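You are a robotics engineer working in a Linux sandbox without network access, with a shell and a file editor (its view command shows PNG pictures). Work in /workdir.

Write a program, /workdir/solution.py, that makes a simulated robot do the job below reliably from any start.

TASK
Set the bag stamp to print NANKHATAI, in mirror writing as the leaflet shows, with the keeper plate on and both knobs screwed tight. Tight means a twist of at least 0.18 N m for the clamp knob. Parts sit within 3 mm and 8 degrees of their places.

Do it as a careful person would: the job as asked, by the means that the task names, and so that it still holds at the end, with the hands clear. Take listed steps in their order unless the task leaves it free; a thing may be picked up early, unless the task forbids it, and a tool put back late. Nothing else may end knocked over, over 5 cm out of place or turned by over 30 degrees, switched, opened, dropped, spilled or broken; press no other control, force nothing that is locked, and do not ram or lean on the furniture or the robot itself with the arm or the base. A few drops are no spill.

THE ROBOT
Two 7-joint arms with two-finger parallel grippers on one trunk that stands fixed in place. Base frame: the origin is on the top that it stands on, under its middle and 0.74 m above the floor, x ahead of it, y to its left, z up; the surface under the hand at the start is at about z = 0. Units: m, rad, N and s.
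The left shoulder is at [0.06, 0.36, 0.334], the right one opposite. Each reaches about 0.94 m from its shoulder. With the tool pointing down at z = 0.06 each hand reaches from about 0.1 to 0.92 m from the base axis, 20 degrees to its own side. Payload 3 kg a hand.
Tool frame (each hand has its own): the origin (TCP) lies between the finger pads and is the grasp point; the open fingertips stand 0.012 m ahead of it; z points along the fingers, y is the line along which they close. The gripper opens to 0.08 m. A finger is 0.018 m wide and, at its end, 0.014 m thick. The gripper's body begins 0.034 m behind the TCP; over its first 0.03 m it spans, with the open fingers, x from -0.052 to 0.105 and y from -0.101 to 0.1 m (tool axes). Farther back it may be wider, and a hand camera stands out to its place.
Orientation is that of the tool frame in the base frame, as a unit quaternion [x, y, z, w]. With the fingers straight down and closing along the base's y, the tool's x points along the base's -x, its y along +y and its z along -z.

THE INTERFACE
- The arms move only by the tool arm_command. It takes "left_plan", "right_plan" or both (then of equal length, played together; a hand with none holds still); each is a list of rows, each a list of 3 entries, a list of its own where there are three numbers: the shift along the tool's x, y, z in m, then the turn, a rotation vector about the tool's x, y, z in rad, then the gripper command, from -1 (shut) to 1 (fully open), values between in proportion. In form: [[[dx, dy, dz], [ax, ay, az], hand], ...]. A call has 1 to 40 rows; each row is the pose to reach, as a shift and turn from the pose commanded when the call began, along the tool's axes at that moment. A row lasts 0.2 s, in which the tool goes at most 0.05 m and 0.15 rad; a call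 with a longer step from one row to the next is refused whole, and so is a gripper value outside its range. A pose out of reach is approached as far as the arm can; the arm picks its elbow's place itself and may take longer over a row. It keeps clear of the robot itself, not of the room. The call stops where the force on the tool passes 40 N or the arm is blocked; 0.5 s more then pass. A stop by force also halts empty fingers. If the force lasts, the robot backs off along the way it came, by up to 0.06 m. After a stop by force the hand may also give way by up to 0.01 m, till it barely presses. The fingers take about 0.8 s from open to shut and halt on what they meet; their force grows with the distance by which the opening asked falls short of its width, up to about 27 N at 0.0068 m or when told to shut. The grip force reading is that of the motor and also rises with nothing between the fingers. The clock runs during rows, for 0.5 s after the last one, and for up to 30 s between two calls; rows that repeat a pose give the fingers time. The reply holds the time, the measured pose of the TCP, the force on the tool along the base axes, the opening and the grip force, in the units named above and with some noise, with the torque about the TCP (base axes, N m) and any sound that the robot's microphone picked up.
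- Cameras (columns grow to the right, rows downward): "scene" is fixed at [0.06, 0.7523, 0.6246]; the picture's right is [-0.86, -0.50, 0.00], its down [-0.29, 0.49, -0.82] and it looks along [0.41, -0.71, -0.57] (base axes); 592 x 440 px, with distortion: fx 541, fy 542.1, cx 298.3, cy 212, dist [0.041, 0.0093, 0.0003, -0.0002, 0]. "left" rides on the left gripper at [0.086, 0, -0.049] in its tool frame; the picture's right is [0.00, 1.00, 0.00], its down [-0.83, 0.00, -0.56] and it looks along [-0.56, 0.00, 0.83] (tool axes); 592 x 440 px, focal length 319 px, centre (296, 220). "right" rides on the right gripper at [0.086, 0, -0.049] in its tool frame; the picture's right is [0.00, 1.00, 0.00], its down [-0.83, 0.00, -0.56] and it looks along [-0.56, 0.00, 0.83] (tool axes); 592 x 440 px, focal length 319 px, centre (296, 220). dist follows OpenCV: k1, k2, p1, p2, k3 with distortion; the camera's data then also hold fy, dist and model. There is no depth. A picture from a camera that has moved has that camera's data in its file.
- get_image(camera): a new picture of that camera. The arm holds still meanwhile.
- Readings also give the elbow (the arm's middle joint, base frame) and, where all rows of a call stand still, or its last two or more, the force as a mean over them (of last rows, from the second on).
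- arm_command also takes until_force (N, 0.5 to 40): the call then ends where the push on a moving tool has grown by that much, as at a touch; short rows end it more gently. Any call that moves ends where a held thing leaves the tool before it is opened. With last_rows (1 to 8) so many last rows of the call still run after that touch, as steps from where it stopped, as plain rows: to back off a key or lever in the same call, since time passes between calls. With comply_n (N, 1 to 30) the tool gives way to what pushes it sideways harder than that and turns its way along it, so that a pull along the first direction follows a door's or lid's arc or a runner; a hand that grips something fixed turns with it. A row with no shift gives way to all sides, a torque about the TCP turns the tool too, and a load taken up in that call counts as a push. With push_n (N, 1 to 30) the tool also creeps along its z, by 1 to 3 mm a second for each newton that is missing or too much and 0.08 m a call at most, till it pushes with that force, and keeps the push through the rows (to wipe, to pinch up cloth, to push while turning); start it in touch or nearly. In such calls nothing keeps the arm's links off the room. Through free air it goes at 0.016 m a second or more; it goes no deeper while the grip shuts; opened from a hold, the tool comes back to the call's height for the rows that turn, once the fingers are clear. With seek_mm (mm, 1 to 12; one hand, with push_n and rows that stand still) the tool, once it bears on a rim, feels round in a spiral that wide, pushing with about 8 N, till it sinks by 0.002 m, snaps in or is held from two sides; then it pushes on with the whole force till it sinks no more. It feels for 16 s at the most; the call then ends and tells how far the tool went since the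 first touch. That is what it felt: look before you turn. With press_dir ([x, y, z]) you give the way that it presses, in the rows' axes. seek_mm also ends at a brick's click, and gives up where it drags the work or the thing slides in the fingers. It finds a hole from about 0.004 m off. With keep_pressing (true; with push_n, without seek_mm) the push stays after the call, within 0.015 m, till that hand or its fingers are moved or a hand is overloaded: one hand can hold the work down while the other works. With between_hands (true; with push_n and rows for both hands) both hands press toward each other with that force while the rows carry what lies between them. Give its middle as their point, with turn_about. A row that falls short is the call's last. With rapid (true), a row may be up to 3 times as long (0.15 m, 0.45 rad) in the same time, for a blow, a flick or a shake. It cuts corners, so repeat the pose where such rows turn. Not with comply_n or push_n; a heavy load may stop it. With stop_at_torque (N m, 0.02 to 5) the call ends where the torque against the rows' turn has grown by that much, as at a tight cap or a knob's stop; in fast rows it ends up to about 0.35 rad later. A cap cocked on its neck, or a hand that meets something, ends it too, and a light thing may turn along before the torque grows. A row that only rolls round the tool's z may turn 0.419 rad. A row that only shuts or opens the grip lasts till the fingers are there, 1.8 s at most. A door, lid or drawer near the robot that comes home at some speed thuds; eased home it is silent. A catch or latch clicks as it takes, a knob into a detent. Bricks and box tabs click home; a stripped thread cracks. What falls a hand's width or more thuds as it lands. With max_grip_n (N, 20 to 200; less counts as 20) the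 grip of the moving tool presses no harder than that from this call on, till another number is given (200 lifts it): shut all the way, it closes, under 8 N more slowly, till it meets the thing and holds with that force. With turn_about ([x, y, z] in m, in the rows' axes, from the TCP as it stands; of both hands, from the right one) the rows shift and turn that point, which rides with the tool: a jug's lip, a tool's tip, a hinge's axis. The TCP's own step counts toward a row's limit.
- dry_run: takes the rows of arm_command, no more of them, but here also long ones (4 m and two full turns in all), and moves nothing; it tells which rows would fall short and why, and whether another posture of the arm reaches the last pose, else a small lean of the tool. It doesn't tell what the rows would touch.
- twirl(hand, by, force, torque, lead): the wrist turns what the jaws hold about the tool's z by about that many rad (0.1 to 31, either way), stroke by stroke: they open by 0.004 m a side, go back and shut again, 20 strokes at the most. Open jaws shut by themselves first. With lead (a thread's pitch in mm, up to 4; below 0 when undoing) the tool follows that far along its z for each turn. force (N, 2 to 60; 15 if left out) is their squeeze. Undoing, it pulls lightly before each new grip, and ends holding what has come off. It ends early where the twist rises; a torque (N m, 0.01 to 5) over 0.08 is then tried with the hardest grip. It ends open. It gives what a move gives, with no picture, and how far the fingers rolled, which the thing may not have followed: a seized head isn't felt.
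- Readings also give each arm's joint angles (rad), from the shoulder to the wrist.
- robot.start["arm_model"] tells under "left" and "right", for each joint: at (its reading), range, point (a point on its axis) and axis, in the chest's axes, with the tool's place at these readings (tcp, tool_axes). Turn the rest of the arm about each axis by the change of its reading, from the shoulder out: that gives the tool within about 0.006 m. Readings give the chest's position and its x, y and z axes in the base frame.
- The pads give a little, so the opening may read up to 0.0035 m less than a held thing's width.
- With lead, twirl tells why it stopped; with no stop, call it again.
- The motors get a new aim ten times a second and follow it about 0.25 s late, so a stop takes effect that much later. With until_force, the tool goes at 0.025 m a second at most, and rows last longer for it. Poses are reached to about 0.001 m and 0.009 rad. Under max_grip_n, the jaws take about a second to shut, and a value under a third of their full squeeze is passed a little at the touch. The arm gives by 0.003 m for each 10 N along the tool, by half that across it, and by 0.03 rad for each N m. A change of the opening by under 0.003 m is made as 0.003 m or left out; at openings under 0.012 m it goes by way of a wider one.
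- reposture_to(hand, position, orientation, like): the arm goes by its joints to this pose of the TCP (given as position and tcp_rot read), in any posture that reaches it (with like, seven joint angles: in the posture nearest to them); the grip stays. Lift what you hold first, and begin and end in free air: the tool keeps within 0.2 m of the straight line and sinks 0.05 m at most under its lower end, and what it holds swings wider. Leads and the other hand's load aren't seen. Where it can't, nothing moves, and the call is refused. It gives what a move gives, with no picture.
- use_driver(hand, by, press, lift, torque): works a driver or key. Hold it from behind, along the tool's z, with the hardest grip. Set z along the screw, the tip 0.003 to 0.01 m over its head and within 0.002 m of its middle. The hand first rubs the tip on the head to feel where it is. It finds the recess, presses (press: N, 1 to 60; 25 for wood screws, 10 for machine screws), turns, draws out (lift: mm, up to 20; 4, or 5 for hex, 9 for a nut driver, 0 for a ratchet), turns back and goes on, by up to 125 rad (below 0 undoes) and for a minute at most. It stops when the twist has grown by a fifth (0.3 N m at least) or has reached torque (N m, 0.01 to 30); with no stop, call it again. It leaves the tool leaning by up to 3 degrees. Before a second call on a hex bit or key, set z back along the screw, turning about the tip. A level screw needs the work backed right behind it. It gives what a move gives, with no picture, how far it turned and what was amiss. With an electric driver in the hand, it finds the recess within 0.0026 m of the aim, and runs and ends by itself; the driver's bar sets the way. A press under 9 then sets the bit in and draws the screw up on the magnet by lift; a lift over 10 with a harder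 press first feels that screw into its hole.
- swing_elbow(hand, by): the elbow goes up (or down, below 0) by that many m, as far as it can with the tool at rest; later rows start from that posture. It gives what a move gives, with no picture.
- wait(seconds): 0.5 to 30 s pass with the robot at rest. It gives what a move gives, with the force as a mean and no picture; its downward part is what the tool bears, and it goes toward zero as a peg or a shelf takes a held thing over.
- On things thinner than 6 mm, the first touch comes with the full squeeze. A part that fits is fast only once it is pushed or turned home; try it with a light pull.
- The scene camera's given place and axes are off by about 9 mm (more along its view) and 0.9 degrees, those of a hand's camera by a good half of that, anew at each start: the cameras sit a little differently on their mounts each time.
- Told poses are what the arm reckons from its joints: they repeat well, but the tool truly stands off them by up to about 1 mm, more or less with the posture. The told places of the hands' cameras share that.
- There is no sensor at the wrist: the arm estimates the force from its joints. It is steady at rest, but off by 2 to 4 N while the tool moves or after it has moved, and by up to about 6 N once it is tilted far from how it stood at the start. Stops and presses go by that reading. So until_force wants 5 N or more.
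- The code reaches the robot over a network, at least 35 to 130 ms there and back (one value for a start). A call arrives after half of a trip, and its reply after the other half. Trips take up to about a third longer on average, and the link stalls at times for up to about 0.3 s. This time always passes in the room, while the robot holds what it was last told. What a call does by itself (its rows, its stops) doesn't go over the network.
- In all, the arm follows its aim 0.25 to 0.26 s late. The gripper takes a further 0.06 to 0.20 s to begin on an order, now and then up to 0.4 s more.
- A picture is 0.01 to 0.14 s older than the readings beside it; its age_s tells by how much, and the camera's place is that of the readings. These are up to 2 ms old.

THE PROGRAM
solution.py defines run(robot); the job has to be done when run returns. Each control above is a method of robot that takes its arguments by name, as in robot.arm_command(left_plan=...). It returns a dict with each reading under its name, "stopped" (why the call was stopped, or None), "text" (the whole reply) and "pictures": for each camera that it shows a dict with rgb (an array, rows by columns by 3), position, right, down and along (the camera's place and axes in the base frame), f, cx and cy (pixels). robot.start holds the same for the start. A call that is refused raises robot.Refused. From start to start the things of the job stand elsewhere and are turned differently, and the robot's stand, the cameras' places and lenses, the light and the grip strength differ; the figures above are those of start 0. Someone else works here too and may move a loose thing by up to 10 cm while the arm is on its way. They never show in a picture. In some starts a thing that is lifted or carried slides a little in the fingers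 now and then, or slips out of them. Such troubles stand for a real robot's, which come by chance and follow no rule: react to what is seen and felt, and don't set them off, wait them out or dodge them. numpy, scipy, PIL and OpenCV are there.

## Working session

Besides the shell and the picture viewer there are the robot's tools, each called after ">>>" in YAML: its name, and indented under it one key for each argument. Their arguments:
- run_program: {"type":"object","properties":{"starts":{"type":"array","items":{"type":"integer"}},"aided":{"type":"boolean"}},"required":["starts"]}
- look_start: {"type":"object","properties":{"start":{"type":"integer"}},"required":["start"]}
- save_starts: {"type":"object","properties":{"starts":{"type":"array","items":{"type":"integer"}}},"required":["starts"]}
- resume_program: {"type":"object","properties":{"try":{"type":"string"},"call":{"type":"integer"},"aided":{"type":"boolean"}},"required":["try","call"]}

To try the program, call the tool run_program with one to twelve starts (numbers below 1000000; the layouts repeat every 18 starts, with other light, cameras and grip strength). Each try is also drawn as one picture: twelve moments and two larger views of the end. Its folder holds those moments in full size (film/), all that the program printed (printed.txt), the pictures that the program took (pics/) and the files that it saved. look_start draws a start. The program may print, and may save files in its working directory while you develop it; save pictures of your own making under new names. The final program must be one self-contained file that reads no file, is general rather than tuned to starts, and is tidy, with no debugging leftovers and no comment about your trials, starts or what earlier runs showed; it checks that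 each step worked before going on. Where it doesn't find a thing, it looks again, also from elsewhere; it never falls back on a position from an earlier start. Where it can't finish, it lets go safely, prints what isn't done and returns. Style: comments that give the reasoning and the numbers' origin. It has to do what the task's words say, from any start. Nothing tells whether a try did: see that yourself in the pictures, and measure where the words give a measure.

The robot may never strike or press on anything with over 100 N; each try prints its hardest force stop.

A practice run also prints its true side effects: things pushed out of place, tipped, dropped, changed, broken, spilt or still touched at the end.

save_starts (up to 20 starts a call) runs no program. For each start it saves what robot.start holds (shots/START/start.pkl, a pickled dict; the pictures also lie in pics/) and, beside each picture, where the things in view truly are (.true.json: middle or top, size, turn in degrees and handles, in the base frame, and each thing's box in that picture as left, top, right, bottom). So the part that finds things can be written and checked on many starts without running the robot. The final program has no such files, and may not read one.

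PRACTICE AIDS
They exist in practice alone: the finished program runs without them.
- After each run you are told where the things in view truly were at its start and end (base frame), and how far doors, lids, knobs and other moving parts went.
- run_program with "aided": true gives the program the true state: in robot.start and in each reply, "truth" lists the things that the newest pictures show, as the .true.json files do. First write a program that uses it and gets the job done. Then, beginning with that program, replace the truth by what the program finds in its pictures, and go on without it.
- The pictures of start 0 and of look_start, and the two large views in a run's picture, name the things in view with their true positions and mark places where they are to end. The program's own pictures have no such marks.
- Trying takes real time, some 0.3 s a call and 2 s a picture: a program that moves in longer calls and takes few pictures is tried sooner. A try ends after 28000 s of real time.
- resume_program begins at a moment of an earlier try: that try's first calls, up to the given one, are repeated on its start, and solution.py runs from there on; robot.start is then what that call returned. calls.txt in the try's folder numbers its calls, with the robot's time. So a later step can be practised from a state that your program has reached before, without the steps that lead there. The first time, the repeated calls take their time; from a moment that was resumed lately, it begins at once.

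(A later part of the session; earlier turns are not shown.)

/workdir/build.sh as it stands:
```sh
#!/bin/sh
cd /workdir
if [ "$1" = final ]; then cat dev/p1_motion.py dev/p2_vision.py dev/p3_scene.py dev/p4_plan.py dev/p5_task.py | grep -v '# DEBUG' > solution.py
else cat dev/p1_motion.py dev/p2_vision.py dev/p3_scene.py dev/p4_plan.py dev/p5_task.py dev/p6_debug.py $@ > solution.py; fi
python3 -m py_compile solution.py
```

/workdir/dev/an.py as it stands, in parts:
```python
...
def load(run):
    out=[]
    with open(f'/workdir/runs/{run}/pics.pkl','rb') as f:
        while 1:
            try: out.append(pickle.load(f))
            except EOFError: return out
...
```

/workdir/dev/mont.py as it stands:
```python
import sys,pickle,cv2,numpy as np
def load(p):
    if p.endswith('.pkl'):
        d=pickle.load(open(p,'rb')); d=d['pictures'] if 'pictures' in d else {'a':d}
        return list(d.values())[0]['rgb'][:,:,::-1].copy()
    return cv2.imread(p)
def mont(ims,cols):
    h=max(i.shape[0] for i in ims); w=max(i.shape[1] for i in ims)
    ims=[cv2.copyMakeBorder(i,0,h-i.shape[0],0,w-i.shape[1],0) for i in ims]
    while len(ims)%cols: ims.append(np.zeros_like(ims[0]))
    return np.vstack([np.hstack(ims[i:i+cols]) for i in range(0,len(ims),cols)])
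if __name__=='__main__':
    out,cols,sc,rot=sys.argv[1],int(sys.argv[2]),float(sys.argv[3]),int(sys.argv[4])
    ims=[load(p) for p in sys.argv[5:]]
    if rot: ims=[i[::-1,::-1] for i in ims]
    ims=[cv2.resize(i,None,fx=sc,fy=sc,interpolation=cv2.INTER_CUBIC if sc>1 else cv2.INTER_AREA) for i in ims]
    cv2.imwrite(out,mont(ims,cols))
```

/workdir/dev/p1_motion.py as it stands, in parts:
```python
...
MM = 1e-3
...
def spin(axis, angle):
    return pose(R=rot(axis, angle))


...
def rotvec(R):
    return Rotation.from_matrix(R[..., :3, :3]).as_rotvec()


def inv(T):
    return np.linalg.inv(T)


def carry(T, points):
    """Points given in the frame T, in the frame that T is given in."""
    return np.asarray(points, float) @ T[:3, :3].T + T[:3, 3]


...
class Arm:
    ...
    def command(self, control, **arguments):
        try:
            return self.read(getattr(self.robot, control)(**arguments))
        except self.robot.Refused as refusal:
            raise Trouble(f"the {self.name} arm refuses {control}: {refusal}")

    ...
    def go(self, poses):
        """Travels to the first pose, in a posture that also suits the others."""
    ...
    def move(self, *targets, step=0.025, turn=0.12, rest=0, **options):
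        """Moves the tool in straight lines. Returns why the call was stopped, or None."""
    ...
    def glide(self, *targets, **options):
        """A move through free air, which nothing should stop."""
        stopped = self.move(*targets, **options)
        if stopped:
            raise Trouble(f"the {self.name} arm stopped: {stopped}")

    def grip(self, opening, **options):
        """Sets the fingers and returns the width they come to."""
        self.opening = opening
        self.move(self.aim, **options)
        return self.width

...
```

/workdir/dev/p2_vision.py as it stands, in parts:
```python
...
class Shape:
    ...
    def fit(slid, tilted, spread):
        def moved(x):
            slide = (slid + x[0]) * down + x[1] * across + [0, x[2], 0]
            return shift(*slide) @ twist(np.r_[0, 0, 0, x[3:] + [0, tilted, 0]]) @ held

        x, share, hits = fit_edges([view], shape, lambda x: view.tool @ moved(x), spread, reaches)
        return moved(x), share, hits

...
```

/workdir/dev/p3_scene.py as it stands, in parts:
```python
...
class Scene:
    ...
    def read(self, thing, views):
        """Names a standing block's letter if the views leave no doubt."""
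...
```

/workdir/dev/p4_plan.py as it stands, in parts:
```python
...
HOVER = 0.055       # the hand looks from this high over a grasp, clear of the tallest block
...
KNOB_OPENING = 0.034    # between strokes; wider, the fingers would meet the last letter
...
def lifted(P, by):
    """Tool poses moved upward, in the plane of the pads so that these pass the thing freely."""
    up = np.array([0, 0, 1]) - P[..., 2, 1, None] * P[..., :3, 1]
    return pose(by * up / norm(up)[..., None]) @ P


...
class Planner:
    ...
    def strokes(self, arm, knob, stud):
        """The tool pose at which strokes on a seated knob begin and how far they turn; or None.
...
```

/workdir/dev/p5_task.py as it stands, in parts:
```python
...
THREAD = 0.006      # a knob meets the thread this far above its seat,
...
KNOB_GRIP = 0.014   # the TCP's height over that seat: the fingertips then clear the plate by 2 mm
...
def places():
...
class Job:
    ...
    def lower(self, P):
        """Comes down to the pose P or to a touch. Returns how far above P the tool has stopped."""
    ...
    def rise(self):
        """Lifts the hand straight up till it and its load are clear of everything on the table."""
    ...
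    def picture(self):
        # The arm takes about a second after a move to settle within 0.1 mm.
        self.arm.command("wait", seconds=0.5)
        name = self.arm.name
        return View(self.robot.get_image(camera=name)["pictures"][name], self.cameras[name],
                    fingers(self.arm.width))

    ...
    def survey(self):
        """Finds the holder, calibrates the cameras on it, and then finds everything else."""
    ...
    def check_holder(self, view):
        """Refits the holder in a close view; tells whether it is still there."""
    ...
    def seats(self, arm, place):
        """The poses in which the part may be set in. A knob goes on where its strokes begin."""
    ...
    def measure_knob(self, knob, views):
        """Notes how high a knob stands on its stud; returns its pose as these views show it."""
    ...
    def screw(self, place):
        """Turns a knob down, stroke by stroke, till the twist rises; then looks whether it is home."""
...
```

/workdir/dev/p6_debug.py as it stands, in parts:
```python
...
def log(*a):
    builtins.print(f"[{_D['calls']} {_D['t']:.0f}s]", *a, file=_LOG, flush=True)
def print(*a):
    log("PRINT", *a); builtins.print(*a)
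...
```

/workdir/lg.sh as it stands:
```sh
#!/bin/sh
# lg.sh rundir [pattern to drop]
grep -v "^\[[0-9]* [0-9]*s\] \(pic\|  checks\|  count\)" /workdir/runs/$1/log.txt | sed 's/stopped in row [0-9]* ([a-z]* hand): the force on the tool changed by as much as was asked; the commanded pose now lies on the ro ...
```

```bash
cd /workdir; ./lg.sh 017_start2 | sed -n 10,150p | cut -c1-170
```

```text
[13 667s] letter 6 (A) is on
[13 667s] letter 7 (T) is on
[13 667s] letter 8 (A) is on
[13 667s] letter 9 (I) is on
[39 704s] take plate [ 0.37 -0.43  0.01] right c2.9 w42/52 tilt -3 roll 0 at [-14.   0.  11.] low 4.8
[47 714s] lower None above 0.2 [1.2 0.9 1.4]
[50 721s] REFUSED reposture_to it found no way there; nothing moved
[56 728s] held plate 0.84 111 [ 0.2  -0.93 -0.05] [0.19 0.11 0.11]
[56 728s] holder 0.87 185 [ 1.15 -0.12  0.3 ] 0.08865305799782387
[59 733s] lower TOUCH above 2.6 [-0.6  1.  -2.8]
[63 737s] holder 0.94 344 [-0.35  1.1  -0.41] 0.4007435634971518
[63 737s] the keeper plate is on
[63 737s] take knob [ 0.39 -0.1   0.01] right c0.7 w25/35 tilt 0 roll 0 at [ 0.  0. 16.] low 12.0
[71 747s] lower None above 0.4 [0.4 1.4 1.9]
[77 752s] held knob 0.98 58 [ 0.09 -0.65  0.52] [ 0.06  0.07 -0.01]
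[77 752s] holder 0.72 259 [-0.37 -0.98  0.62] 0.017871737867729037
[80 758s] lower TOUCH above 0.9 [ 3.3 -0.5  3.1]
[84 762s] holder 0.61 165 [-0.1  -0.01 -0.11] 0.021937549333234666
[84 762s] knob 1 is on
[90 766s] holder 0.69 199 [-0.02 -0.36 -0.05] 0.049136998551493206
[90 766s] knob 0.97 67 [114.95   0.51  28.7 ]
[93 772s] lower None above 0.1 [-1.8 -0.4  0.7]
[94 780s] twirl 2.62 2.618 2 turned 2.62 [ 0.64 -1.2  -0.48] w 39.4 q7 -0.89 [1.1 0.  1.5]
[96 790s] twirl 2.62 2.618 2 turned 2.61 [ 0.14 -1.   -0.08] w 39.4 q7 -0.89 [0.7 1.4 0.4]
[98 800s] twirl 2.62 2.618 2 turned 2.62 [-0.16 -1.1  -0.78] w 39.3 q7 -0.88 [-0.1  0.1  1.8]
[100 810s] twirl 2.62 2.618 2 turned 2.62 [-0.16 -0.8   0.02] w 39.5 q7 -0.89 [ 0.7 -0.6  1.4]
[102 820s] twirl 2.62 2.618 2 turned 2.62 [-0.16 -0.2   0.12] w 39.5 q7 -0.89 [ 0.3 -0.5  0.9]
[104 831s] twirl 2.62 2.618 2 turned 2.62 [ 0.84 -0.6  -0.78] w 39.5 q7 -0.89 [0.  0.8 1.1]
[106 841s] twirl 2.62 2.618 2 turned 2.62 [ 0.14 -0.5  -0.08] w 39.5 q7 -0.90 [-1.   1.   0.6]
[108 851s] twirl 2.62 2.618 2 turned 2.62 [-0.06 -0.1   0.02] w 39.4 q7 -0.88 [-0.1  0.5  0.8]
[110 862s] twirl 2.62 2.618 2 turned 2.62 [ 0.14 -0.1  -0.38] w 39.4 q7 -0.88 [0.  2.  1.4]
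[112 872s] twirl 2.62 2.618 2 turned 2.61 [-0.06  0.1  -0.78] w 39.4 q7 -0.89 [-0.1  0.3  1.1]
[114 882s] twirl 2.62 2.618 2 turned 2.62 [-0.06  0.9  -0.08] w 39.3 q7 -0.89 [-0.2  0.   0.3]
[116 892s] twirl 2.62 2.618 2 turned 2.62 [ 0.24  1.1  -0.48] w 39.3 q7 -0.89 [-0.3 -0.6  3.7]
[118 903s] twirl 2.62 2.618 2 turned 2.61 [-0.36 -0.3  -0.18] w 39.3 q7 -0.89 [-1.   0.2  2.3]
[120 913s] twirl 2.62 2.618 2 turned 2.62 [ 0.34 -0.7  -0.78] w 39.3 q7 -0.88 [ 0.9  0.9 -0.1]
[122 924s] twirl 2.62 2.618 2 turned 2.62 [ 0.24 -0.3  -0.38] w 39.4 q7 -0.90 [-0.4 -0.6  2.7]
[124 935s] twirl 2.62 2.618 2 turned 2.61 [-1.26 -1.2   0.52] w 39.5 q7 -0.89 [-0.6 -0.5  0.4]
[126 946s] twirl 2.62 2.618 2 turned 2.62 [ 1.74 -4.   -0.48] w 39.5 q7 -0.90 [ 0.2 -0.4  1. ]
[128 959s] twirl 2.62 2.618 2 turned 2.62 [-0.16 -3.4   0.62] w 39.4 q7 -0.88 [ 0.5 -0.3  0.6]
[130 972s] twirl 2.62 2.618 2 turned 2.62 [-0.06 -2.5   0.22] w 39.5 q7 -0.91 [-0.1 -0.7  1.7]
[134 976s] holder 0.65 142 [-1.79  3.52 -0.01] -1.9002271115165448
[134 976s] knob 0.43 30 [114.92  -0.14  29.76]
[134 976s] PRINT a knob is not to be seen on its stud
[140 981s] holder 0.72 225 [0.23 0.52 0.16] -0.34464286445076575
[140 981s] knob 0.37 26 [114.84  -0.36  28.21]
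[140 981s] PRINT a knob is not to be seen on its stud
[145 984s] holder 0.74 230 [-0. -0. -0.] -0.008407124283655034
[145 984s] knob 0.43 30 [115.61   0.52  28.12]
[145 984s] PRINT a knob is not to be seen on its stud
[150 987s] holder 0.73 229 [ 0.01  0.01 -0.  ] -0.006356445937339515
[150 987s] knob 0.47 33 [115.42   0.64  27.71]
[150 987s] PRINT a knob is not to be seen on its stud
[155 990s] holder 0.74 232 [0.02 0.   0.02] 0.0025973974961936834
[155 990s] knob 0.43 30 [115.49   0.57  27.36]
[155 990s] PRINT a knob is not to be seen on its stud
[160 993s] holder 0.73 227 [-0.05  0.08 -0.  ] 0.0034839675094070002
[160 993s] knob 0.56 39 [113.98   0.13  27.58]
[163 998s] lower None above -0.2 [-0.2  1.5  1.3]
[164 1008s] twirl 2.62 2.618 2 turned 2.62 [-0.04 -1.21  0.11] w 38.7 q7 -0.96 [-1.2  1.   0.1]
[166 1020s] twirl 2.62 2.618 2 turned 2.62 [ 0.26 -0.01 -0.39] w 38.9 q7 -1.02 [-0.5  0.1  2. ]
[168 1056s] STOPPED twirl the twist at the wrist rose to the torque asked for
[168 1056s] twirl 2.62 2.129 6 turned 2.23 [-1.44 -1.01 -0.09] w 38.7 q7 -1.35 [-0.9  0.1  0.9]
[171 1058s] holder 0.75 295 [-2.08  7.03 -0.22] -3.993049215506098
[171 1058s] knob 0.52 36 [115.16  -0.29  27.03]
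[171 1058s] PRINT knob 1 is not home yet
[177 1065s] holder 0.74 211 [-0.57 -0.62  0.29] -0.018412501914636857
[177 1065s] knob 0.93 64 [115.     0.91  23.09]
[180 1070s] lower None above -0.1 [-0.1  0.1  1.1]
[181 1080s] twirl 2.62 2.618 2 turned 2.61 [-0.28 -2.9  -0.17] w 38.7 q7 -0.89 [0.6 1.2 0.4]
[183 1091s] twirl 2.62 2.618 2 turned 2.62 [-0.68 -1.    0.33] w 38.7 q7 -0.89 [0.8 1.3 0.3]
[185 1104s] twirl 2.62 2.618 2 turned 2.62 [ 0.62 -2.9   0.33] w 38.7 q7 -0.88 [-0.5  0.   2.2]
[187 1124s] STOPPED twirl the twist at the wrist rose to the torque asked for
[187 1124s] twirl 2.62 1.204 3 turned 1.51 [-1.08 -1.8  -0.57] w 38.6 q7 -1.84 [-1.6  0.9  0.9]
[190 1126s] holder 0.89 210 [-1.78  2.08 -0.47] -1.4425628293166306
[190 1126s] knob 0.93 65 [115.73   0.26  22.37]
[190 1126s] take knob [ 0.42 -0.23  0.01] right c1.0 w25/35 tilt 0 roll 0 at [ 0.  0. 16.] low 12.0
[199 1137s] lower None above -0.4 [-0.7  0.2  0.5]
[201 1139s] route 0 True 2
[208 1150s] held knob 0.98 58 [-0.05 -0.65 -0.14] [ 0.04  0.06 -0.01]
[208 1150s] holder 0.77 262 [1.01 0.5  0.43] -0.20013000721211988
[211 1156s] lower TOUCH above 0.8 [0.2 0.4 1.8]
[215 1160s] holder 0.75 184 [ 0.35 -0.03  0.05] -0.004721341912767639
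[215 1160s] knob 2 is on
[220 1163s] holder 0.66 170 [ 0.21 -0.03 -0.08] 0.04322367919074792
[220 1163s] knob 0.94 65 [-115.49    0.52   28.55]
[223 1168s] lower None above -0.1 [-0.8  1.6  3. ]
[224 1174s] twirl 0.87 0.873 1 turned 0.88 [ 0.54 -0.14 -0.38] w 39.3 q7 -0.85 [-0.9  1.   1.9]
[226 1182s] twirl 0.87 0.873 1 turned 0.87 [-1.26  0.56 -0.08] w 39.4 q7 -0.91 [-0.3  0.5  2.6]
[228 1189s] twirl 0.87 0.873 1 turned 0.87 [ 0.24 -0.44 -0.28] w 38.7 q7 -0.96 [1.  0.3 1.1]
[230 1196s] twirl 0.87 0.873 1 turned 0.87 [ 0.24  0.26 -0.08] w 39.3 q7 -0.99 [-1.   0.3  1.5]
[232 1204s] twirl 0.87 0.873 1 turned 0.88 [-0.26  0.06  0.02] w 39.5 q7 -1.02 [0.3 0.5 1.7]
[234 1212s] twirl 0.87 0.873 1 turned 0.87 [ 0.14 -0.14  0.12] w 38.9 q7 -1.05 [-0.2  0.   2. ]
[236 1219s] twirl 0.87 0.873 1 turned 0.87 [ 0.44  0.16 -0.18] w 39.4 q7 -1.04 [-0.9  1.3  2.1]
[238 1226s] twirl 0.87 0.873 1 turned 0.88 [-0.36  0.16 -0.38] w 39.4 q7 -1.03 [-0.8  0.3  1.1]
[240 1234s] twirl 0.87 0.873 1 turned 0.87 [-0.26  0.06  0.22] w 38.9 q7 -1.04 [2.1 1.5 2.2]
[242 1241s] twirl 0.87 0.873 1 turned 0.88 [ 0.04 -0.04  0.02] w 39.4 q7 -1.05 [-0.2  0.3  1.2]
[244 1248s] twirl 0.87 0.873 1 turned 0.87 [ 0.54 -0.04 -0.38] w 39.5 q7 -1.05 [-1.3  0.2  2.2]
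[246 1256s] twirl 0.87 0.873 1 turned 0.87 [-0.36  0.36 -0.28] w 38.9 q7 -1.06 [-0.4 -0.3  1.8]
[248 1263s] twirl 0.87 0.873 1 turned 0.87 [-0.16 -0.14 -0.28] w 39.4 q7 -1.04 [0.8 0.7 2.1]
[250 1270s] twirl 0.87 0.873 1 turned 0.88 [ 0.14 -0.04  0.82] w 39.4 q7 -1.06 [-0.2  0.5  0.9]
[252 1278s] twirl 0.87 0.873 1 turned 0.87 [ 0.24 -0.44 -0.18] w 38.9 q7 -1.06 [ 0.9 -0.1  3. ]
[254 1285s] twirl 0.87 0.873 1 turned 0.87 [ 0.54 -0.14 -0.28] w 39.4 q7 -1.06 [ 0.   1.3 -0.1]
[256 1292s] twirl 0.87 0.873 1 turned 0.87 [-0.36  0.76  0.52] w 39.4 q7 -1.05 [-0.7 -0.2  1.5]
[258 1300s] twirl 0.87 0.873 1 turned 0.87 [-0.16 -0.04 -0.48] w 38.9 q7 -1.06 [0.  1.5 0.2]
[260 1308s] twirl 0.87 0.873 1 turned 0.87 [-0.16 -0.24 -0.58] w 39.4 q7 -1.06 [-0.4  0.1  1.5]
[262 1315s] twirl 0.87 0.873 1 turned 0.87 [ 0.04 -0.14  0.02] w 39.4 q7 -1.06 [-1.   0.9  0.5]
[264 1322s] twirl 0.87 0.873 1 turned 0.87 [ 0.24 -0.04 -0.18] w 38.9 q7 -1.05 [-0.8  1.4  1. ]
[266 1330s] twirl 0.87 0.873 1 turned 0.87 [-0.06  0.06  0.02] w 39.4 q7 -1.06 [0.4 1.2 0.4]
[268 1337s] twirl 0.87 0.873 1 turned 0.87 [0.64 0.16 0.02] w 39.4 q7 -1.07 [0.4 0.6 2.8]
[270 1345s] twirl 0.87 0.873 1 turned 0.87 [-0.26  0.26 -0.38] w 38.9 q7 -1.06 [-0.2 -1.   1.9]
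[272 1352s] twirl 0.87 0.873 1 turned 0.87 [-0.26 -0.04  0.02] w 39.4 q7 -1.07 [-0.9 -1.   1.1]
[274 1360s] twirl 0.87 0.873 1 turned 0.88 [0.54 0.06 0.02] w 39.4 q7 -1.05 [-0.4  0.8  0.6]
[276 1367s] twirl 0.87 0.873 1 turned 0.87 [ 0.04  0.16 -0.48] w 38.9 q7 -1.07 [0.3 0.2 1.8]
[278 1374s] twirl 0.87 0.873 1 turned 0.87 [-0.26  0.16  0.02] w 39.4 q7 -1.06 [ 1.2 -0.2  2.4]
[280 1382s] twirl 0.87 0.873 1 turned 0.87 [ 0.24 -0.14  0.22] w 39.3 q7 -1.06 [-0.2  1.   0.6]
[282 1389s] twirl 0.87 0.873 1 turned 0.88 [0.04 0.06 0.02] w 38.7 q7 -1.06 [1.  1.1 1.1]
[284 1396s] twirl 0.87 0.873 1 turned 0.87 [-0.16 -0.04 -0.08] w 39.3 q7 -1.06 [-0.5 -1.1  1.7]
[286 1404s] twirl 0.87 0.873 1 turned 0.87 [ 0.14 -0.04 -0.18] w 39.3 q7 -1.07 [0.5 0.2 1.8]
[288 1411s] twirl 0.87 0.873 1 turned 0.88 [ 0.04  0.06 -0.58] w 38.9 q7 -1.06 [ 0.7 -0.2  0.7]
[290 1418s] twirl 0.87 0.873 1 turned 0.87 [0.04 0.16 0.12] w 39.3 q7 -1.07 [0.5 0.5 2.4]
[292 1426s] twirl 0.87 0.873 1 turned 0.87 [-0.06  0.26 -0.18] w 39.4 q7 -1.06 [ 1.2 -0.2  3.5]
[294 1433s] twirl 0.87 0.873 1 turned 0.87 [-0.26 -0.24  0.42] w 38.7 q7 -1.07 [1.7 0.1 1.8]
[296 1441s] twirl 0.87 0.873 1 turned 0.87 [ 0.34 -0.24 -0.38] w 39.3 q7 -1.06 [-0.3  0.   0.9]
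[298 1448s] twirl 0.87 0.873 1 turned 0.87 [ 0.14 -0.04 -0.28] w 39.4 q7 -1.06 [ 0.1 -1.6 -0.8]
[300 1456s] twirl 0.87 0.873 1 turned 0.87 [0.24 0.26 0.12] w 38.7 q7 -1.07 [-1.   1.2  1.7]
[302 1463s] twirl 0.87 0.873 1 turned 0.87 [-0.06  0.06 -0.08] w 39.3 q7 -1.07 [-0.1  0.4  1.2]
[304 1470s] twirl 0.87 0.873 1 turned 0.88 [ 0.14 -0.34 -0.48] w 39.4 q7 -1.06 [ 0.5 -0.2  2.6]
[306 1478s] twirl 0.87 0.873 1 turned 0.87 [ 0.44 -0.24  0.32] w 38.7 q7 -1.06 [-0.8  0.2  0.8]
[308 1486s] twirl 0.87 0.873 1 turned 0.87 [-0.16  0.26 -0.08] w 39.3 q7 -1.07 [-0.1  1.   2.9]
[310 1502s] twirl 0.87 0.873 2 turned 0.42 [ 0.34  0.66 -0.58] w 40.2 q7 -1.46 [ 0.7 -1.1  1.3]
[312 1510s] twirl 0.87 0.873 1 turned 0.87 [ 0.14 -0.74  0.02] w 39.9 q7 -1.06 [-0.6  0.6  3.1]
[314 1527s] twirl 0.87 0.873 2 turned 0.85 [-0.06  0.26 -0.68] w 39.8 q7 -1.10 [ 0.2 -0.9  0.9]
[316 1543s] twirl 0.87 0.873 2 turned 0.84 [-0.86 -0.14  0.02] w 39.9 q7 -1.09 [ 0.7  0.4 -0.2]
[318 1552s] twirl 0.87 0.873 1 turned 0.87 [ 0.34 -0.04 -0.58] w 39.9 q7 -1.06 [-0.8  0.5  1.7]
[320 1560s] twirl 0.87 0.873 1 turned 0.88 [0.14 0.16 0.82] w 39.8 q7 -1.07 [-0.3  0.2  0.1]
[322 1568s] twirl 0.87 0.873 1 turned 0.87 [ 0.34 -0.24 -0.78] w 39.8 q7 -1.06 [-1.8  0.3  0. ]
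[324 1577s] twirl 0.87 0.873 1 turned 0.87 [-0.56  1.06 -0.08] w 39.9 q7 -1.07 [ 0.3 -0.2  0.8]
[326 1586s] twirl 0.87 0.873 1 turned 0.87 [0.04 0.26 0.42] w 39.8 q7 -1.08 [-1.1  0.5  1.5]
[328 1596s] twirl 0.87 0.873 1 turned 0.88 [ 0.14  0.26 -0.28] w 39.8 q7 -1.06 [0.3 1.  1.6]
[330 1604s] twirl 0.87 0.873 1 turned 0.87 [-0.06 -0.04 -0.08] w 39.9 q7 -1.07 [-0.4 -0.1  1.6]
```

View /workdir/runs/017_start2/film.png

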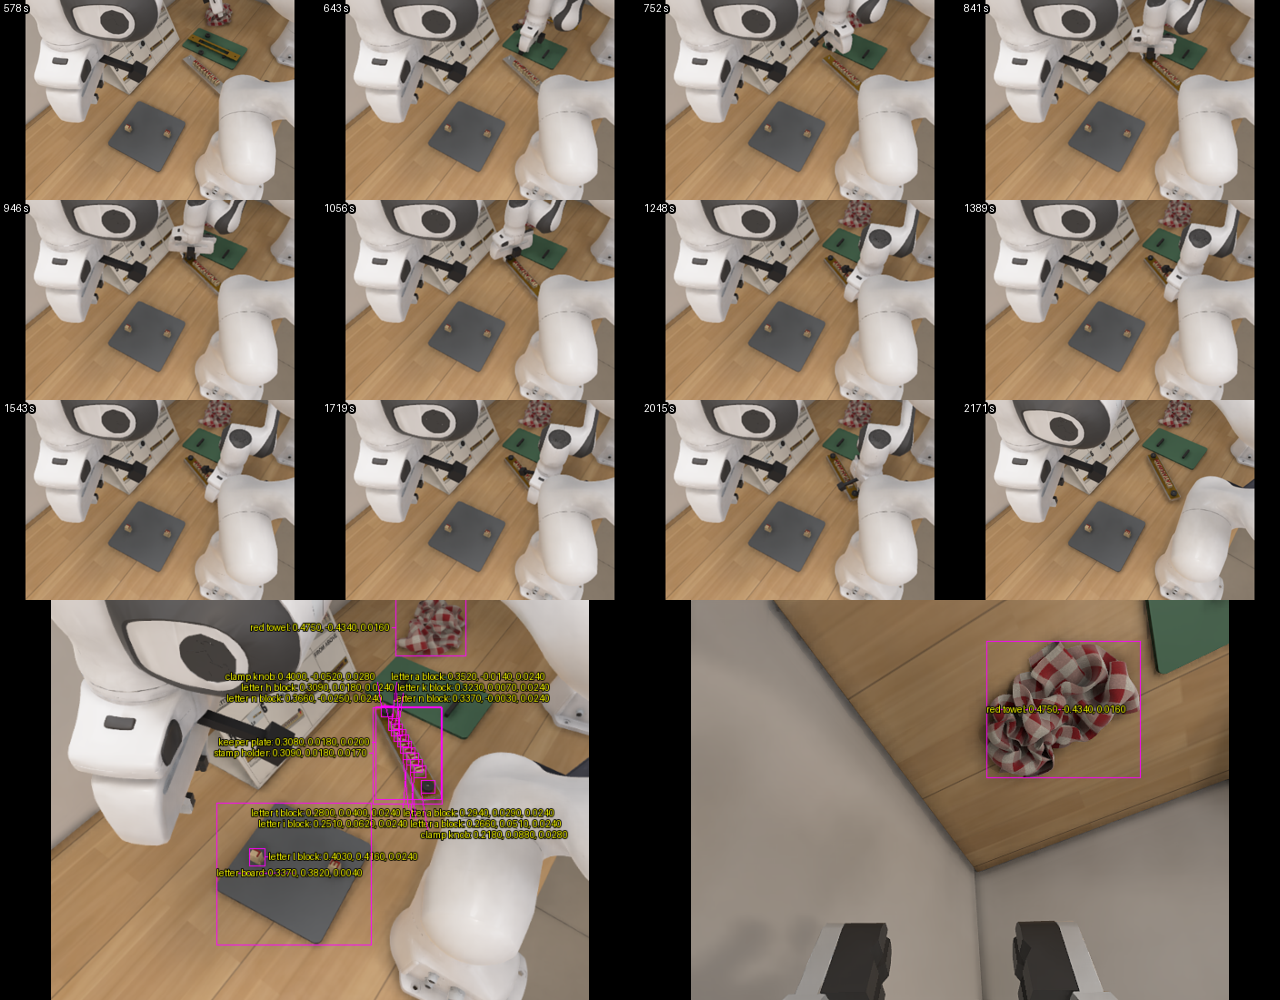

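```bash
cd /workdir; ./lg.sh 017_start2 | sed -n '1,9p' | cut -c1-170;  ./lg.sh 017_start2 | sed -n '150,$p' | grep -v "twirl 0.87 0.873 1" | cut -c1-150; python3 - <<'E'
exec(open('/workdir/dev/an.py').read().split("if __name__")[0])
for r in ('011_start2','016_start2'):
    P=load(r); st=P[-1]['state']; print(st['large'].get('plate_home'), st['boxes'].get('rests'))
E
```

```text
[3 655s] held plate 0.28 35 [-0.01  0.26 -0.33] [-0.05  0.05 -0.05]
[3 655s] put down plate [ 0.37 -0.16  0.03] tilt -0.14163035400018475
[7 658s] held plate 0.16 20 [ 0.01  0.25 -0.03] [-0.06  0.06 -0.36]
[9 663s] lower None above -0.1 [-1.   0.2  1.7]
[13 667s] letter 1 (N) is on
[13 667s] letter 2 (A) is on
[13 667s] letter 3 (N) is on
[13 667s] letter 4 (K) is on
[13 667s] letter 5 (H) is on
[340 1634s] holder 0.69 155 [-1.17 -0.05 -0.22] -0.6534427342101148
[340 1634s] knob 0.42 29 [-114.9    -0.46   29.42]
[340 1634s] PRINT a knob is not to be seen on its stud
[345 1638s] holder 0.7 181 [ 0.26 -0.22  0.17] -0.018859572642013902
[345 1638s] knob 0.43 30 [-114.09   -0.17   29.15]
[345 1638s] PRINT a knob is not to be seen on its stud
[350 1641s] holder 0.73 188 [-0.02  0.01 -0.  ] 0.008798928085749507
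[350 1641s] knob 0.48 33 [-114.19    0.17   28.47]
[350 1641s] PRINT a knob is not to be seen on its stud
[355 1644s] holder 0.7 180 [ 0.01  0.   -0.01] 0.0034533337025621762
[355 1644s] knob 0.55 38 [-114.25   -0.03   28.3 ]
[358 1649s] lower None above 0.1 [-0.9 -1.1  2.4]
[359 1663s] twirl 0.87 0.873 2 turned 0.85 [0.11 0.05 0.26] w 39.5 q7 -1.12 [-0.8 -0.2  0.8]
[361 1679s] twirl 0.87 0.873 2 turned 0.85 [ 0.41  0.15 -1.04] w 39.4 q7 -1.19 [-0.3 -0.8  1.6]
[363 1695s] twirl 0.87 0.873 2 turned 0.86 [-0.89 -0.05 -0.34] w 39.4 q7 -1.21 [-1.1 -0.1  0.3]
[365 1711s] twirl 0.87 0.873 2 turned 0.86 [0.21 0.55 0.76] w 39.4 q7 -1.23 [-0.6  1.7  1.2]
[371 1742s] twirl 0.87 0.873 2 turned 0.85 [ 0.81 -0.25 -0.94] w 39.4 q7 -1.25 [-0.6  0.7  3.1]
[375 1766s] twirl 0.87 0.873 2 turned 0.86 [-0.99  1.15  0.26] w 39.4 q7 -1.23 [0.2 0.6 2.1]
[399 1872s] twirl 0.87 0.873 2 turned 0.86 [-0.29  0.25  0.16] w 39.3 q7 -1.24 [ 0.6 -0.5  2.7]
[407 1912s] twirl 0.87 0.873 2 turned 0.86 [-0.29  1.35  0.46] w 40.0 q7 -1.25 [1.7 0.4 1.2]
[409 1928s] twirl 0.87 0.873 2 turned 0.85 [-0.69  0.95  0.26] w 40.0 q7 -1.24 [-0.4 -0.7  0.8]
[417 1957s] STOPPED twirl the jaws are shut, and hold nothing
[417 1957s] twirl 0.87 0.0 0 turned -0.01 [ 0.21 -0.25  0.66] w 0.0 q7 -2.02 [0.1 1.4 2. ]
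[419 1961s] STOPPED twirl the jaws are shut, and hold nothing
[419 1961s] twirl 0.87 0.0 0 turned 0.00 [-0.29  0.55 -0.54] w 0.0 q7 -2.01 [-0.3  0.8  1.4]
[421 1965s] STOPPED twirl the jaws are shut, and hold nothing
[421 1965s] twirl 0.87 0.0 0 turned -0.01 [ 0.21 -0.35  0.46] w 0.0 q7 -2.02 [0.1 1.8 0.2]
[423 1969s] STOPPED twirl the jaws are shut, and hold nothing
[423 1969s] twirl 0.87 0.0 0 turned 0.01 [ 0.01  0.45 -0.14] w 0.0 q7 -2.01 [1.  1.7 0.1]
[425 1973s] STOPPED twirl the jaws are shut, and hold nothing
[425 1973s] twirl 0.87 0.0 0 turned -0.00 [-0.39 -0.05 -0.44] w 0.0 q7 -2.02 [ 0.9 -0.3  0.4]
[427 1977s] STOPPED twirl the jaws are shut, and hold nothing
[427 1977s] twirl 0.87 0.0 0 turned 0.01 [ 0.61 -0.35  0.36] w 0.0 q7 -2.01 [ 0.6 -0.1  0.1]
[429 1981s] STOPPED twirl the jaws are shut, and hold nothing
[429 1981s] twirl 0.87 0.0 0 turned -0.00 [-0.19 -0.25  0.16] w 0.0 q7 -2.00 [ 0.5 -0.9  0.6]
[431 1985s] STOPPED twirl the jaws are shut, and hold nothing
[431 1985s] twirl 0.87 0.0 0 turned -0.00 [-0.19 -0.15  0.06] w 0.0 q7 -2.02 [ 0.8 -0.3  1.2]
[433 1990s] STOPPED twirl the jaws are shut, and hold nothing
[433 1990s] twirl 0.87 0.0 0 turned -0.00 [0.31 0.35 0.16] w 0.0 q7 -2.02 [-0.8  0.2  1.5]
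[435 1994s] STOPPED twirl the jaws are shut, and hold nothing
[435 1994s] twirl 0.87 0.0 0 turned -0.00 [-0.49 -0.35 -0.14] w 0.0 q7 -2.02 [0.4 0.3 1.6]
[437 1998s] STOPPED twirl the jaws are shut, and hold nothing
[437 1998s] twirl 0.87 0.0 0 turned -0.00 [ 0.41 -0.05 -0.74] w 0.0 q7 -2.02 [ 0.1 -0.4  1.9]
[439 2002s] STOPPED twirl the jaws are shut, and hold nothing
[439 2002s] twirl 0.87 0.0 0 turned -0.00 [-0.09  0.25  0.26] w 0.0 q7 -2.00 [-0.1  0.8  2.6]
[441 2007s] STOPPED twirl the jaws are shut, and hold nothing
[441 2007s] twirl 0.87 0.0 0 turned -0.00 [-0.09  0.35  0.16] w 0.0 q7 -2.02 [-0.6  1.   3.2]
[443 2011s] STOPPED twirl the jaws are shut, and hold nothing
[443 2011s] twirl 0.87 0.0 0 turned -0.00 [ 0.01  0.15 -0.04] w 0.0 q7 -2.02 [-0.6  1.5  2.6]
[445 2016s] STOPPED twirl the jaws are shut, and hold nothing
[445 2016s] twirl 0.87 0.0 0 turned -0.00 [-0.09  0.25 -0.14] w 0.0 q7 -2.02 [-1.5  1.1  1.9]
[447 2019s] STOPPED twirl the jaws are shut, and hold nothing
[447 2019s] twirl 0.87 0.0 0 turned 0.01 [ 0.11 -0.45 -0.44] w 0.0 q7 -2.01 [-0.3  1.7  1.6]
[449 2023s] STOPPED twirl the jaws are shut, and hold nothing
[449 2023s] twirl 0.87 0.0 0 turned -0.00 [-0.19 -0.35  0.66] w 0.0 q7 -2.01 [-0.1  1.4  1.3]
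[451 2028s] STOPPED twirl the jaws are shut, and hold nothing
[451 2028s] twirl 0.87 0.0 0 turned -0.00 [ 0.01 -0.45 -0.64] w 0.0 q7 -2.01 [-0.4  1.5  1.8]
[453 2032s] STOPPED twirl the jaws are shut, and hold nothing
[453 2032s] twirl 0.87 0.0 0 turned -0.00 [0.41 0.75 0.56] w 0.0 q7 -2.03 [-0.9 -0.1  1.8]
[455 2036s] STOPPED twirl the jaws are shut, and hold nothing
[455 2036s] twirl 0.87 0.0 0 turned 0.00 [-0.29 -0.25 -0.94] w 0.0 q7 -2.01 [-0.4  0.9  0.5]
[457 2041s] STOPPED twirl the jaws are shut, and hold nothing
[457 2041s] twirl 0.87 0.0 0 turned 0.00 [0.21 0.15 0.46] w 0.0 q7 -2.01 [1.1 0.1 0. ]
[459 2045s] STOPPED twirl the jaws are shut, and hold nothing
[459 2045s] twirl 0.87 0.0 0 turned -0.00 [-0.39  0.35  0.36] w 0.0 q7 -2.02 [ 0.2 -0.6  0.9]
[461 2049s] STOPPED twirl the jaws are shut, and hold nothing
[461 2049s] twirl 0.87 0.0 0 turned -0.00 [-0.09 -0.15 -0.24] w 0.0 q7 -2.01 [0.6 0.2 1.8]
[463 2054s] STOPPED twirl the jaws are shut, and hold nothing
[463 2054s] twirl 0.87 0.0 0 turned -0.00 [ 0.01  0.05 -0.34] w 0.0 q7 -2.02 [0.7 1.4 0.9]
[465 2058s] STOPPED twirl the jaws are shut, and hold nothing
[465 2058s] twirl 0.87 0.0 0 turned 0.01 [-0.09  0.35  0.16] w 0.0 q7 -2.00 [ 0.8 -0.3  2.7]
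[467 2062s] STOPPED twirl the jaws are shut, and hold nothing
[467 2062s] twirl 0.87 0.0 0 turned -0.00 [ 0.51 -0.45  0.06] w 0.0 q7 -2.03 [-0.4  0.6  0.8]
[469 2066s] STOPPED twirl the jaws are shut, and hold nothing
[469 2066s] twirl 0.87 0.0 0 turned -0.00 [-0.19  0.25 -0.24] w 0.0 q7 -2.01 [-0.2  1.8  2.3]
[471 2070s] STOPPED twirl the jaws are shut, and hold nothing
[471 2070s] twirl 0.87 0.0 0 turned 0.01 [-0.09 -0.05 -0.44] w 0.0 q7 -2.00 [-0.6  1.9  2.5]
[475 2073s] holder 0.07 15 [-0.64 -0.24 -0.14] -0.04671214674326604
[475 2073s] knob 0.2 14 [-114.61    0.03   27.63]
[475 2073s] PRINT a knob is not to be seen on its stud
[476 2074s] route 0 True 2
[481 2082s] holder 0.09 23 [ 3.2  -0.46 -0.13] -0.8237171955340925
[481 2082s] route 0 True 2
[496 2108s] holder 0.73 248 [-0.88  0.57 -0.  ] -0.07867172367760598
[496 2108s] knob 0.44 31 [-115.5     0.5    26.62]
[496 2108s] PRINT a knob is not to be seen on its stud
[501 2111s] holder 0.73 246 [-0.14  0.2  -0.05] 0.015203551479397975
[501 2111s] knob 0.49 34 [-115.42    0.25   26.58]
[501 2111s] PRINT a knob is not to be seen on its stud
[506 2114s] holder 0.74 252 [ 0.01 -0.01 -0.01] -0.00673718388276801
[506 2114s] knob 0.9 63 [-114.73    0.49   22.4 ]
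[509 2120s] lower None above -0.4 [ 0.2 -0.3  0.2]
[510 2129s] twirl 1.4 1.396 2 turned 1.40 [ 0.29  0.01 -0.06] w 39.3 q7 -0.34 [-1.7  0.1 -0.3]
[512 2145s] twirl 1.4 1.396 3 turned 1.37 [-0.21  2.51 -0.56] w 40.2 q7 -0.44 [-1.4  0.4  0.6]
[514 2163s] STOPPED twirl the twist at the wrist rose to the torque asked for
[514 2163s] twirl 1.4 1.047 3 turned 0.71 [ 1.59  1.41 -0.26] w 39.6 q7 -0.02 [-0.7 -1.2 -0.7]
[517 2165s] holder 0.71 250 [ 0.99  0.13 -0.18] -1.686541183526996
[517 2165s] knob 0.94 65 [-114.84   -0.05   21.52]
[519 2171s] PRINT The stamp is set to print NANKHATAI.
None (array([[[ 1.  , -0.  ,  0.  ,  0.28],
        [ 0.  ,  1.  ,  0.02, -0.16],
        [-0.  , -0.02,  1.  ,  0.01],
        [ 0.  ,  0.  ,  0.  ,  1.  ]],

       [[ 1.  , -0.  ,  0.  ,  0.42],
        [ 0.  ,  1.  ,  0.02, -0.16],
        [-0.  , -0.02,  1.  ,  0.01],
        [ 0.  ,  0.  ,  0.  ,  1.  ]]]), array([[0.  , 0.03, 0.01],
       [0.  , 0.03, 0.01]]))
[[ 1.   -0.    0.    0.35]
 [ 0.    1.    0.02 -0.16]
 [-0.   -0.02  1.    0.02]
 [ 0.    0.    0.    1.  ]] None
```

```bash
cd /workdir; sed -n 1,32p runs/017_start2/log.txt | cut -c1-200; python3 dev/an.py 017_start2 '[0,1,2,3,4,5]' 3 0.8 ; python3 - <<'E'
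exec(open('/workdir/dev/an.py').read().split("if __name__")[0])
P=load('017_start2')
for p in P[:12]: print([(t['centre'],t['yaw'],t['tilt']) for t in p['truth'] if 'plate' in t['name']], p['width'])
E
```

```text
[3 655s] pic 0 put_down right
[3 655s] held plate 0.28 35 [-0.01  0.26 -0.33] [-0.05  0.05 -0.05]
[3 655s] put down plate [ 0.37 -0.16  0.03] tilt -0.14163035400018475
[7 658s] pic 1 put_down right
[7 658s] held plate 0.16 20 [ 0.01  0.25 -0.03] [-0.06  0.06 -0.36]
[9 663s] lower None above -0.1 [-1.   0.2  1.7]
[13 667s] pic 2 release right
[13 667s]   checks [('plate', 0.0, 0, (0.0)), ('knob', 0.94, 66, 0.41, (0.2)), ('knob', 0.89, 58, 0.72, (0.1))]
[13 667s]   count 2 2 9 cpu 0.0
[13 667s] letter 1 (N) is on
[13 667s] letter 2 (A) is on
[13 667s] letter 3 (N) is on
[13 667s] letter 4 (K) is on
[13 667s] letter 5 (H) is on
[13 667s] letter 6 (A) is on
[13 667s] letter 7 (T) is on
[13 667s] letter 8 (A) is on
[13 667s] letter 9 (I) is on
[16 672s] pic 3 look right
[19 678s] pic 4 look right
[23 685s] pic 5 look left
[26 688s] pic 6 look left
[32 696s] pic 7 look right
[36 701s] pic 8 look right
[39 704s] pic 9 look right
[39 704s] take plate [ 0.37 -0.43  0.01] right c2.9 w42/52 tilt -3 roll 0 at [-14.   0.  11.] low 4.8
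[44 709s] pic 10 take right
[44 709s]   checks [('plate', 0.97, 265, (0.6))]
[44 709s]   count 2 2 9 cpu 0.0
[47 714s] lower None above 0.2 [1.2 0.9 1.4]
[50 721s] REFUSED reposture_to it found no way there; nothing moved
[56 728s] pic 11 insert right
[([0.372, -0.433, 0.009], -171.0, 3)] 0.0
[([0.372, -0.433, 0.009], -171.0, 3)] 0.0
[([0.372, -0.433, 0.009], -171.0, 3)] 0.01
[([0.372, -0.433, 0.009], -171.0, 3)] 0.01
[([0.372, -0.433, 0.009], -171.0, 3)] 0.01
[([0.372, -0.433, 0.009], -171.0, 3)] 0.0264
[([0.372, -0.433, 0.009], -171.0, 3)] 0.0264
[([0.372, -0.433, 0.009], -171.0, 3)] 0.01
[([0.372, -0.433, 0.009], -171.0, 3)] 0.01
[([0.372, -0.433, 0.009], -171.0, 3)] 0.01
[([0.372, -0.433, 0.009], -171.0, 3)] 0.0519
[([0.3, 0.006, 0.075], -19.0, 0)] 0.0416
```

View /workdir/v/a.png

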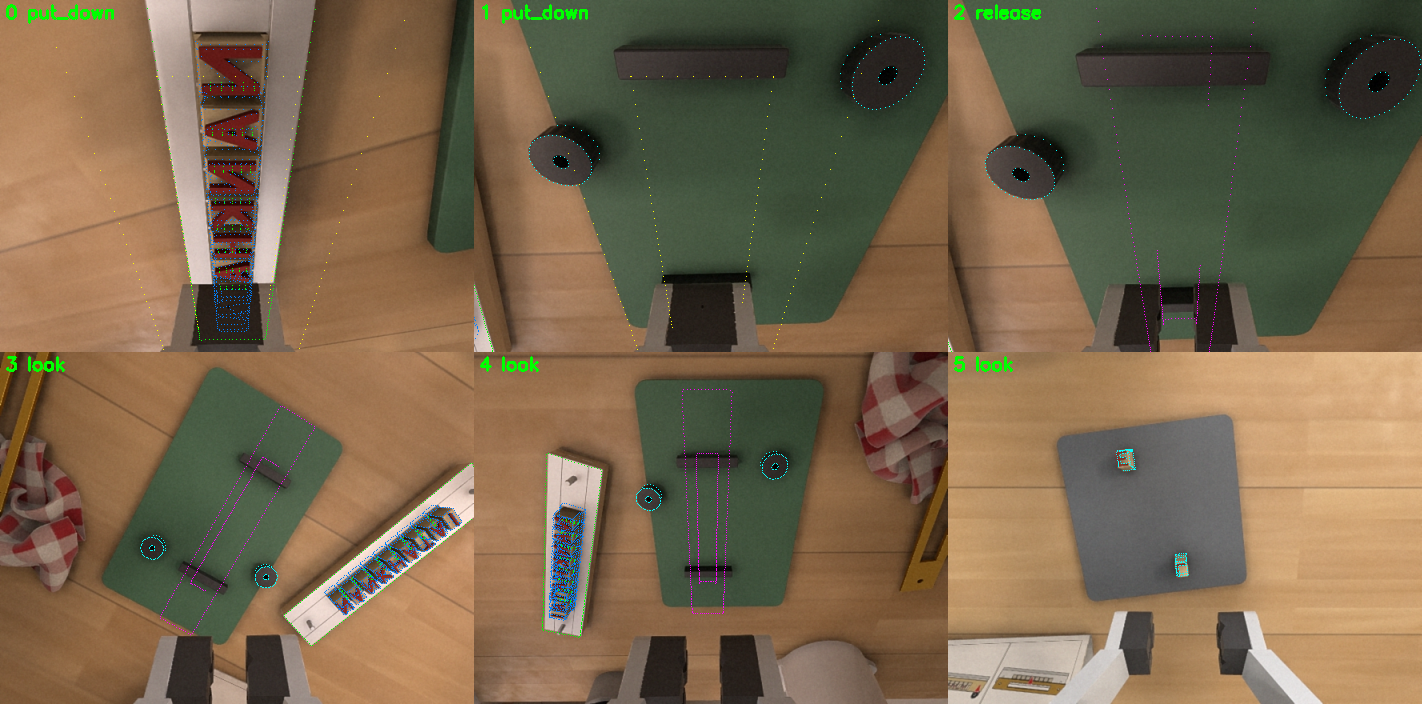

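```bash
cd /workdir
cat > dev/e20.py <<'E'
def _screw(self, place):
    scene = self.scene; arm = self.arm
    knob, seat = scene.fitted[place], place.seats[0][:3, 3] - [0, 0, THREAD]
    P, stroke = self.planner.strokes(arm, knob, carry(scene.holder, seat + [0, 0, KNOB_GRIP]))
    arm.grip(KNOB_OPENING)
    arm.go([lifted(P, HOVER), P, P @ spin(2, stroke)])
    view = self.picture(); self.check_holder(view)
    P[:2, 3] = self.measure_knob(knob, [view])[:2, 3]
    arm.glide(lifted(P, 0.045)); self.lower(P)
    def st(tag):
        r = arm.command("wait", seconds=0.5); a = np.array(r[arm.name + "_ft_torque"])
        log(tag, "roll %.3f" % rotvec(inv(P) @ arm.T)[2], "tq %.3f %.3f %.3f" % tuple(a), "F", arm.force, "pos", (arm.T - P)[:3, 3] / MM, "w %.1f" % (arm.width / MM), r[arm.name + "_gripper_force"])
        return a[2]
    def truth():
        o = self.robot.r.get_image(camera=arm.name); log("TRUTH", [(t["name"][:5], t["centre"], t["yaw"]) for t in o["truth"] if "knob" in t["name"] or "holder" in t["name"]])
    total = 0; log("stroke", stroke); truth()
    while total + stroke < 36:
        arm.grip(0); st("shut")
        s = arm.move(P @ spin(2, stroke), turn=0.4, stop_at_torque=0.1); total += rotvec(inv(P) @ arm.T)[2]; st(f"fast {total:.1f} {s}")
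        arm.grip(KNOB_OPENING); arm.glide(arm.aim @ spin(2, -rotvec(inv(P) @ arm.aim)[2]), P, turn=0.4)
    truth(); high = 0
    while total < 50 and high < 6:
        st("open"); arm.grip(0); st("shut"); a = 0
        while a + 0.1 < stroke and high < 6:
            a += 0.1; total += 0.1
            s = arm.move(P @ spin(2, a), turn=0.05); t = st(f"slow {total:.1f} {s}")
            if abs(t) > 0.17: truth()
            high += abs(t) > 0.25
            if total > 46 and abs(t) > .1: high += .5
        arm.grip(KNOB_OPENING); st("open"); arm.glide(arm.aim @ spin(2, -rotvec(inv(P) @ arm.aim)[2]), P, turn=0.4); truth()
    self.rise(); v = self.picture(); self.check_holder(v); self.tight.append(place)
Job.screw = _screw
def _work(self):
    self.survey()
    self.scene.loose = self.scene.knobs; self.scene.complete = lambda: True
    for place in self.places[9:11]:
        self.fit(place)
    self.screw(place)
Job.work = _work
E
./build.sh dev/e20.py
```

```text
(no output)
```

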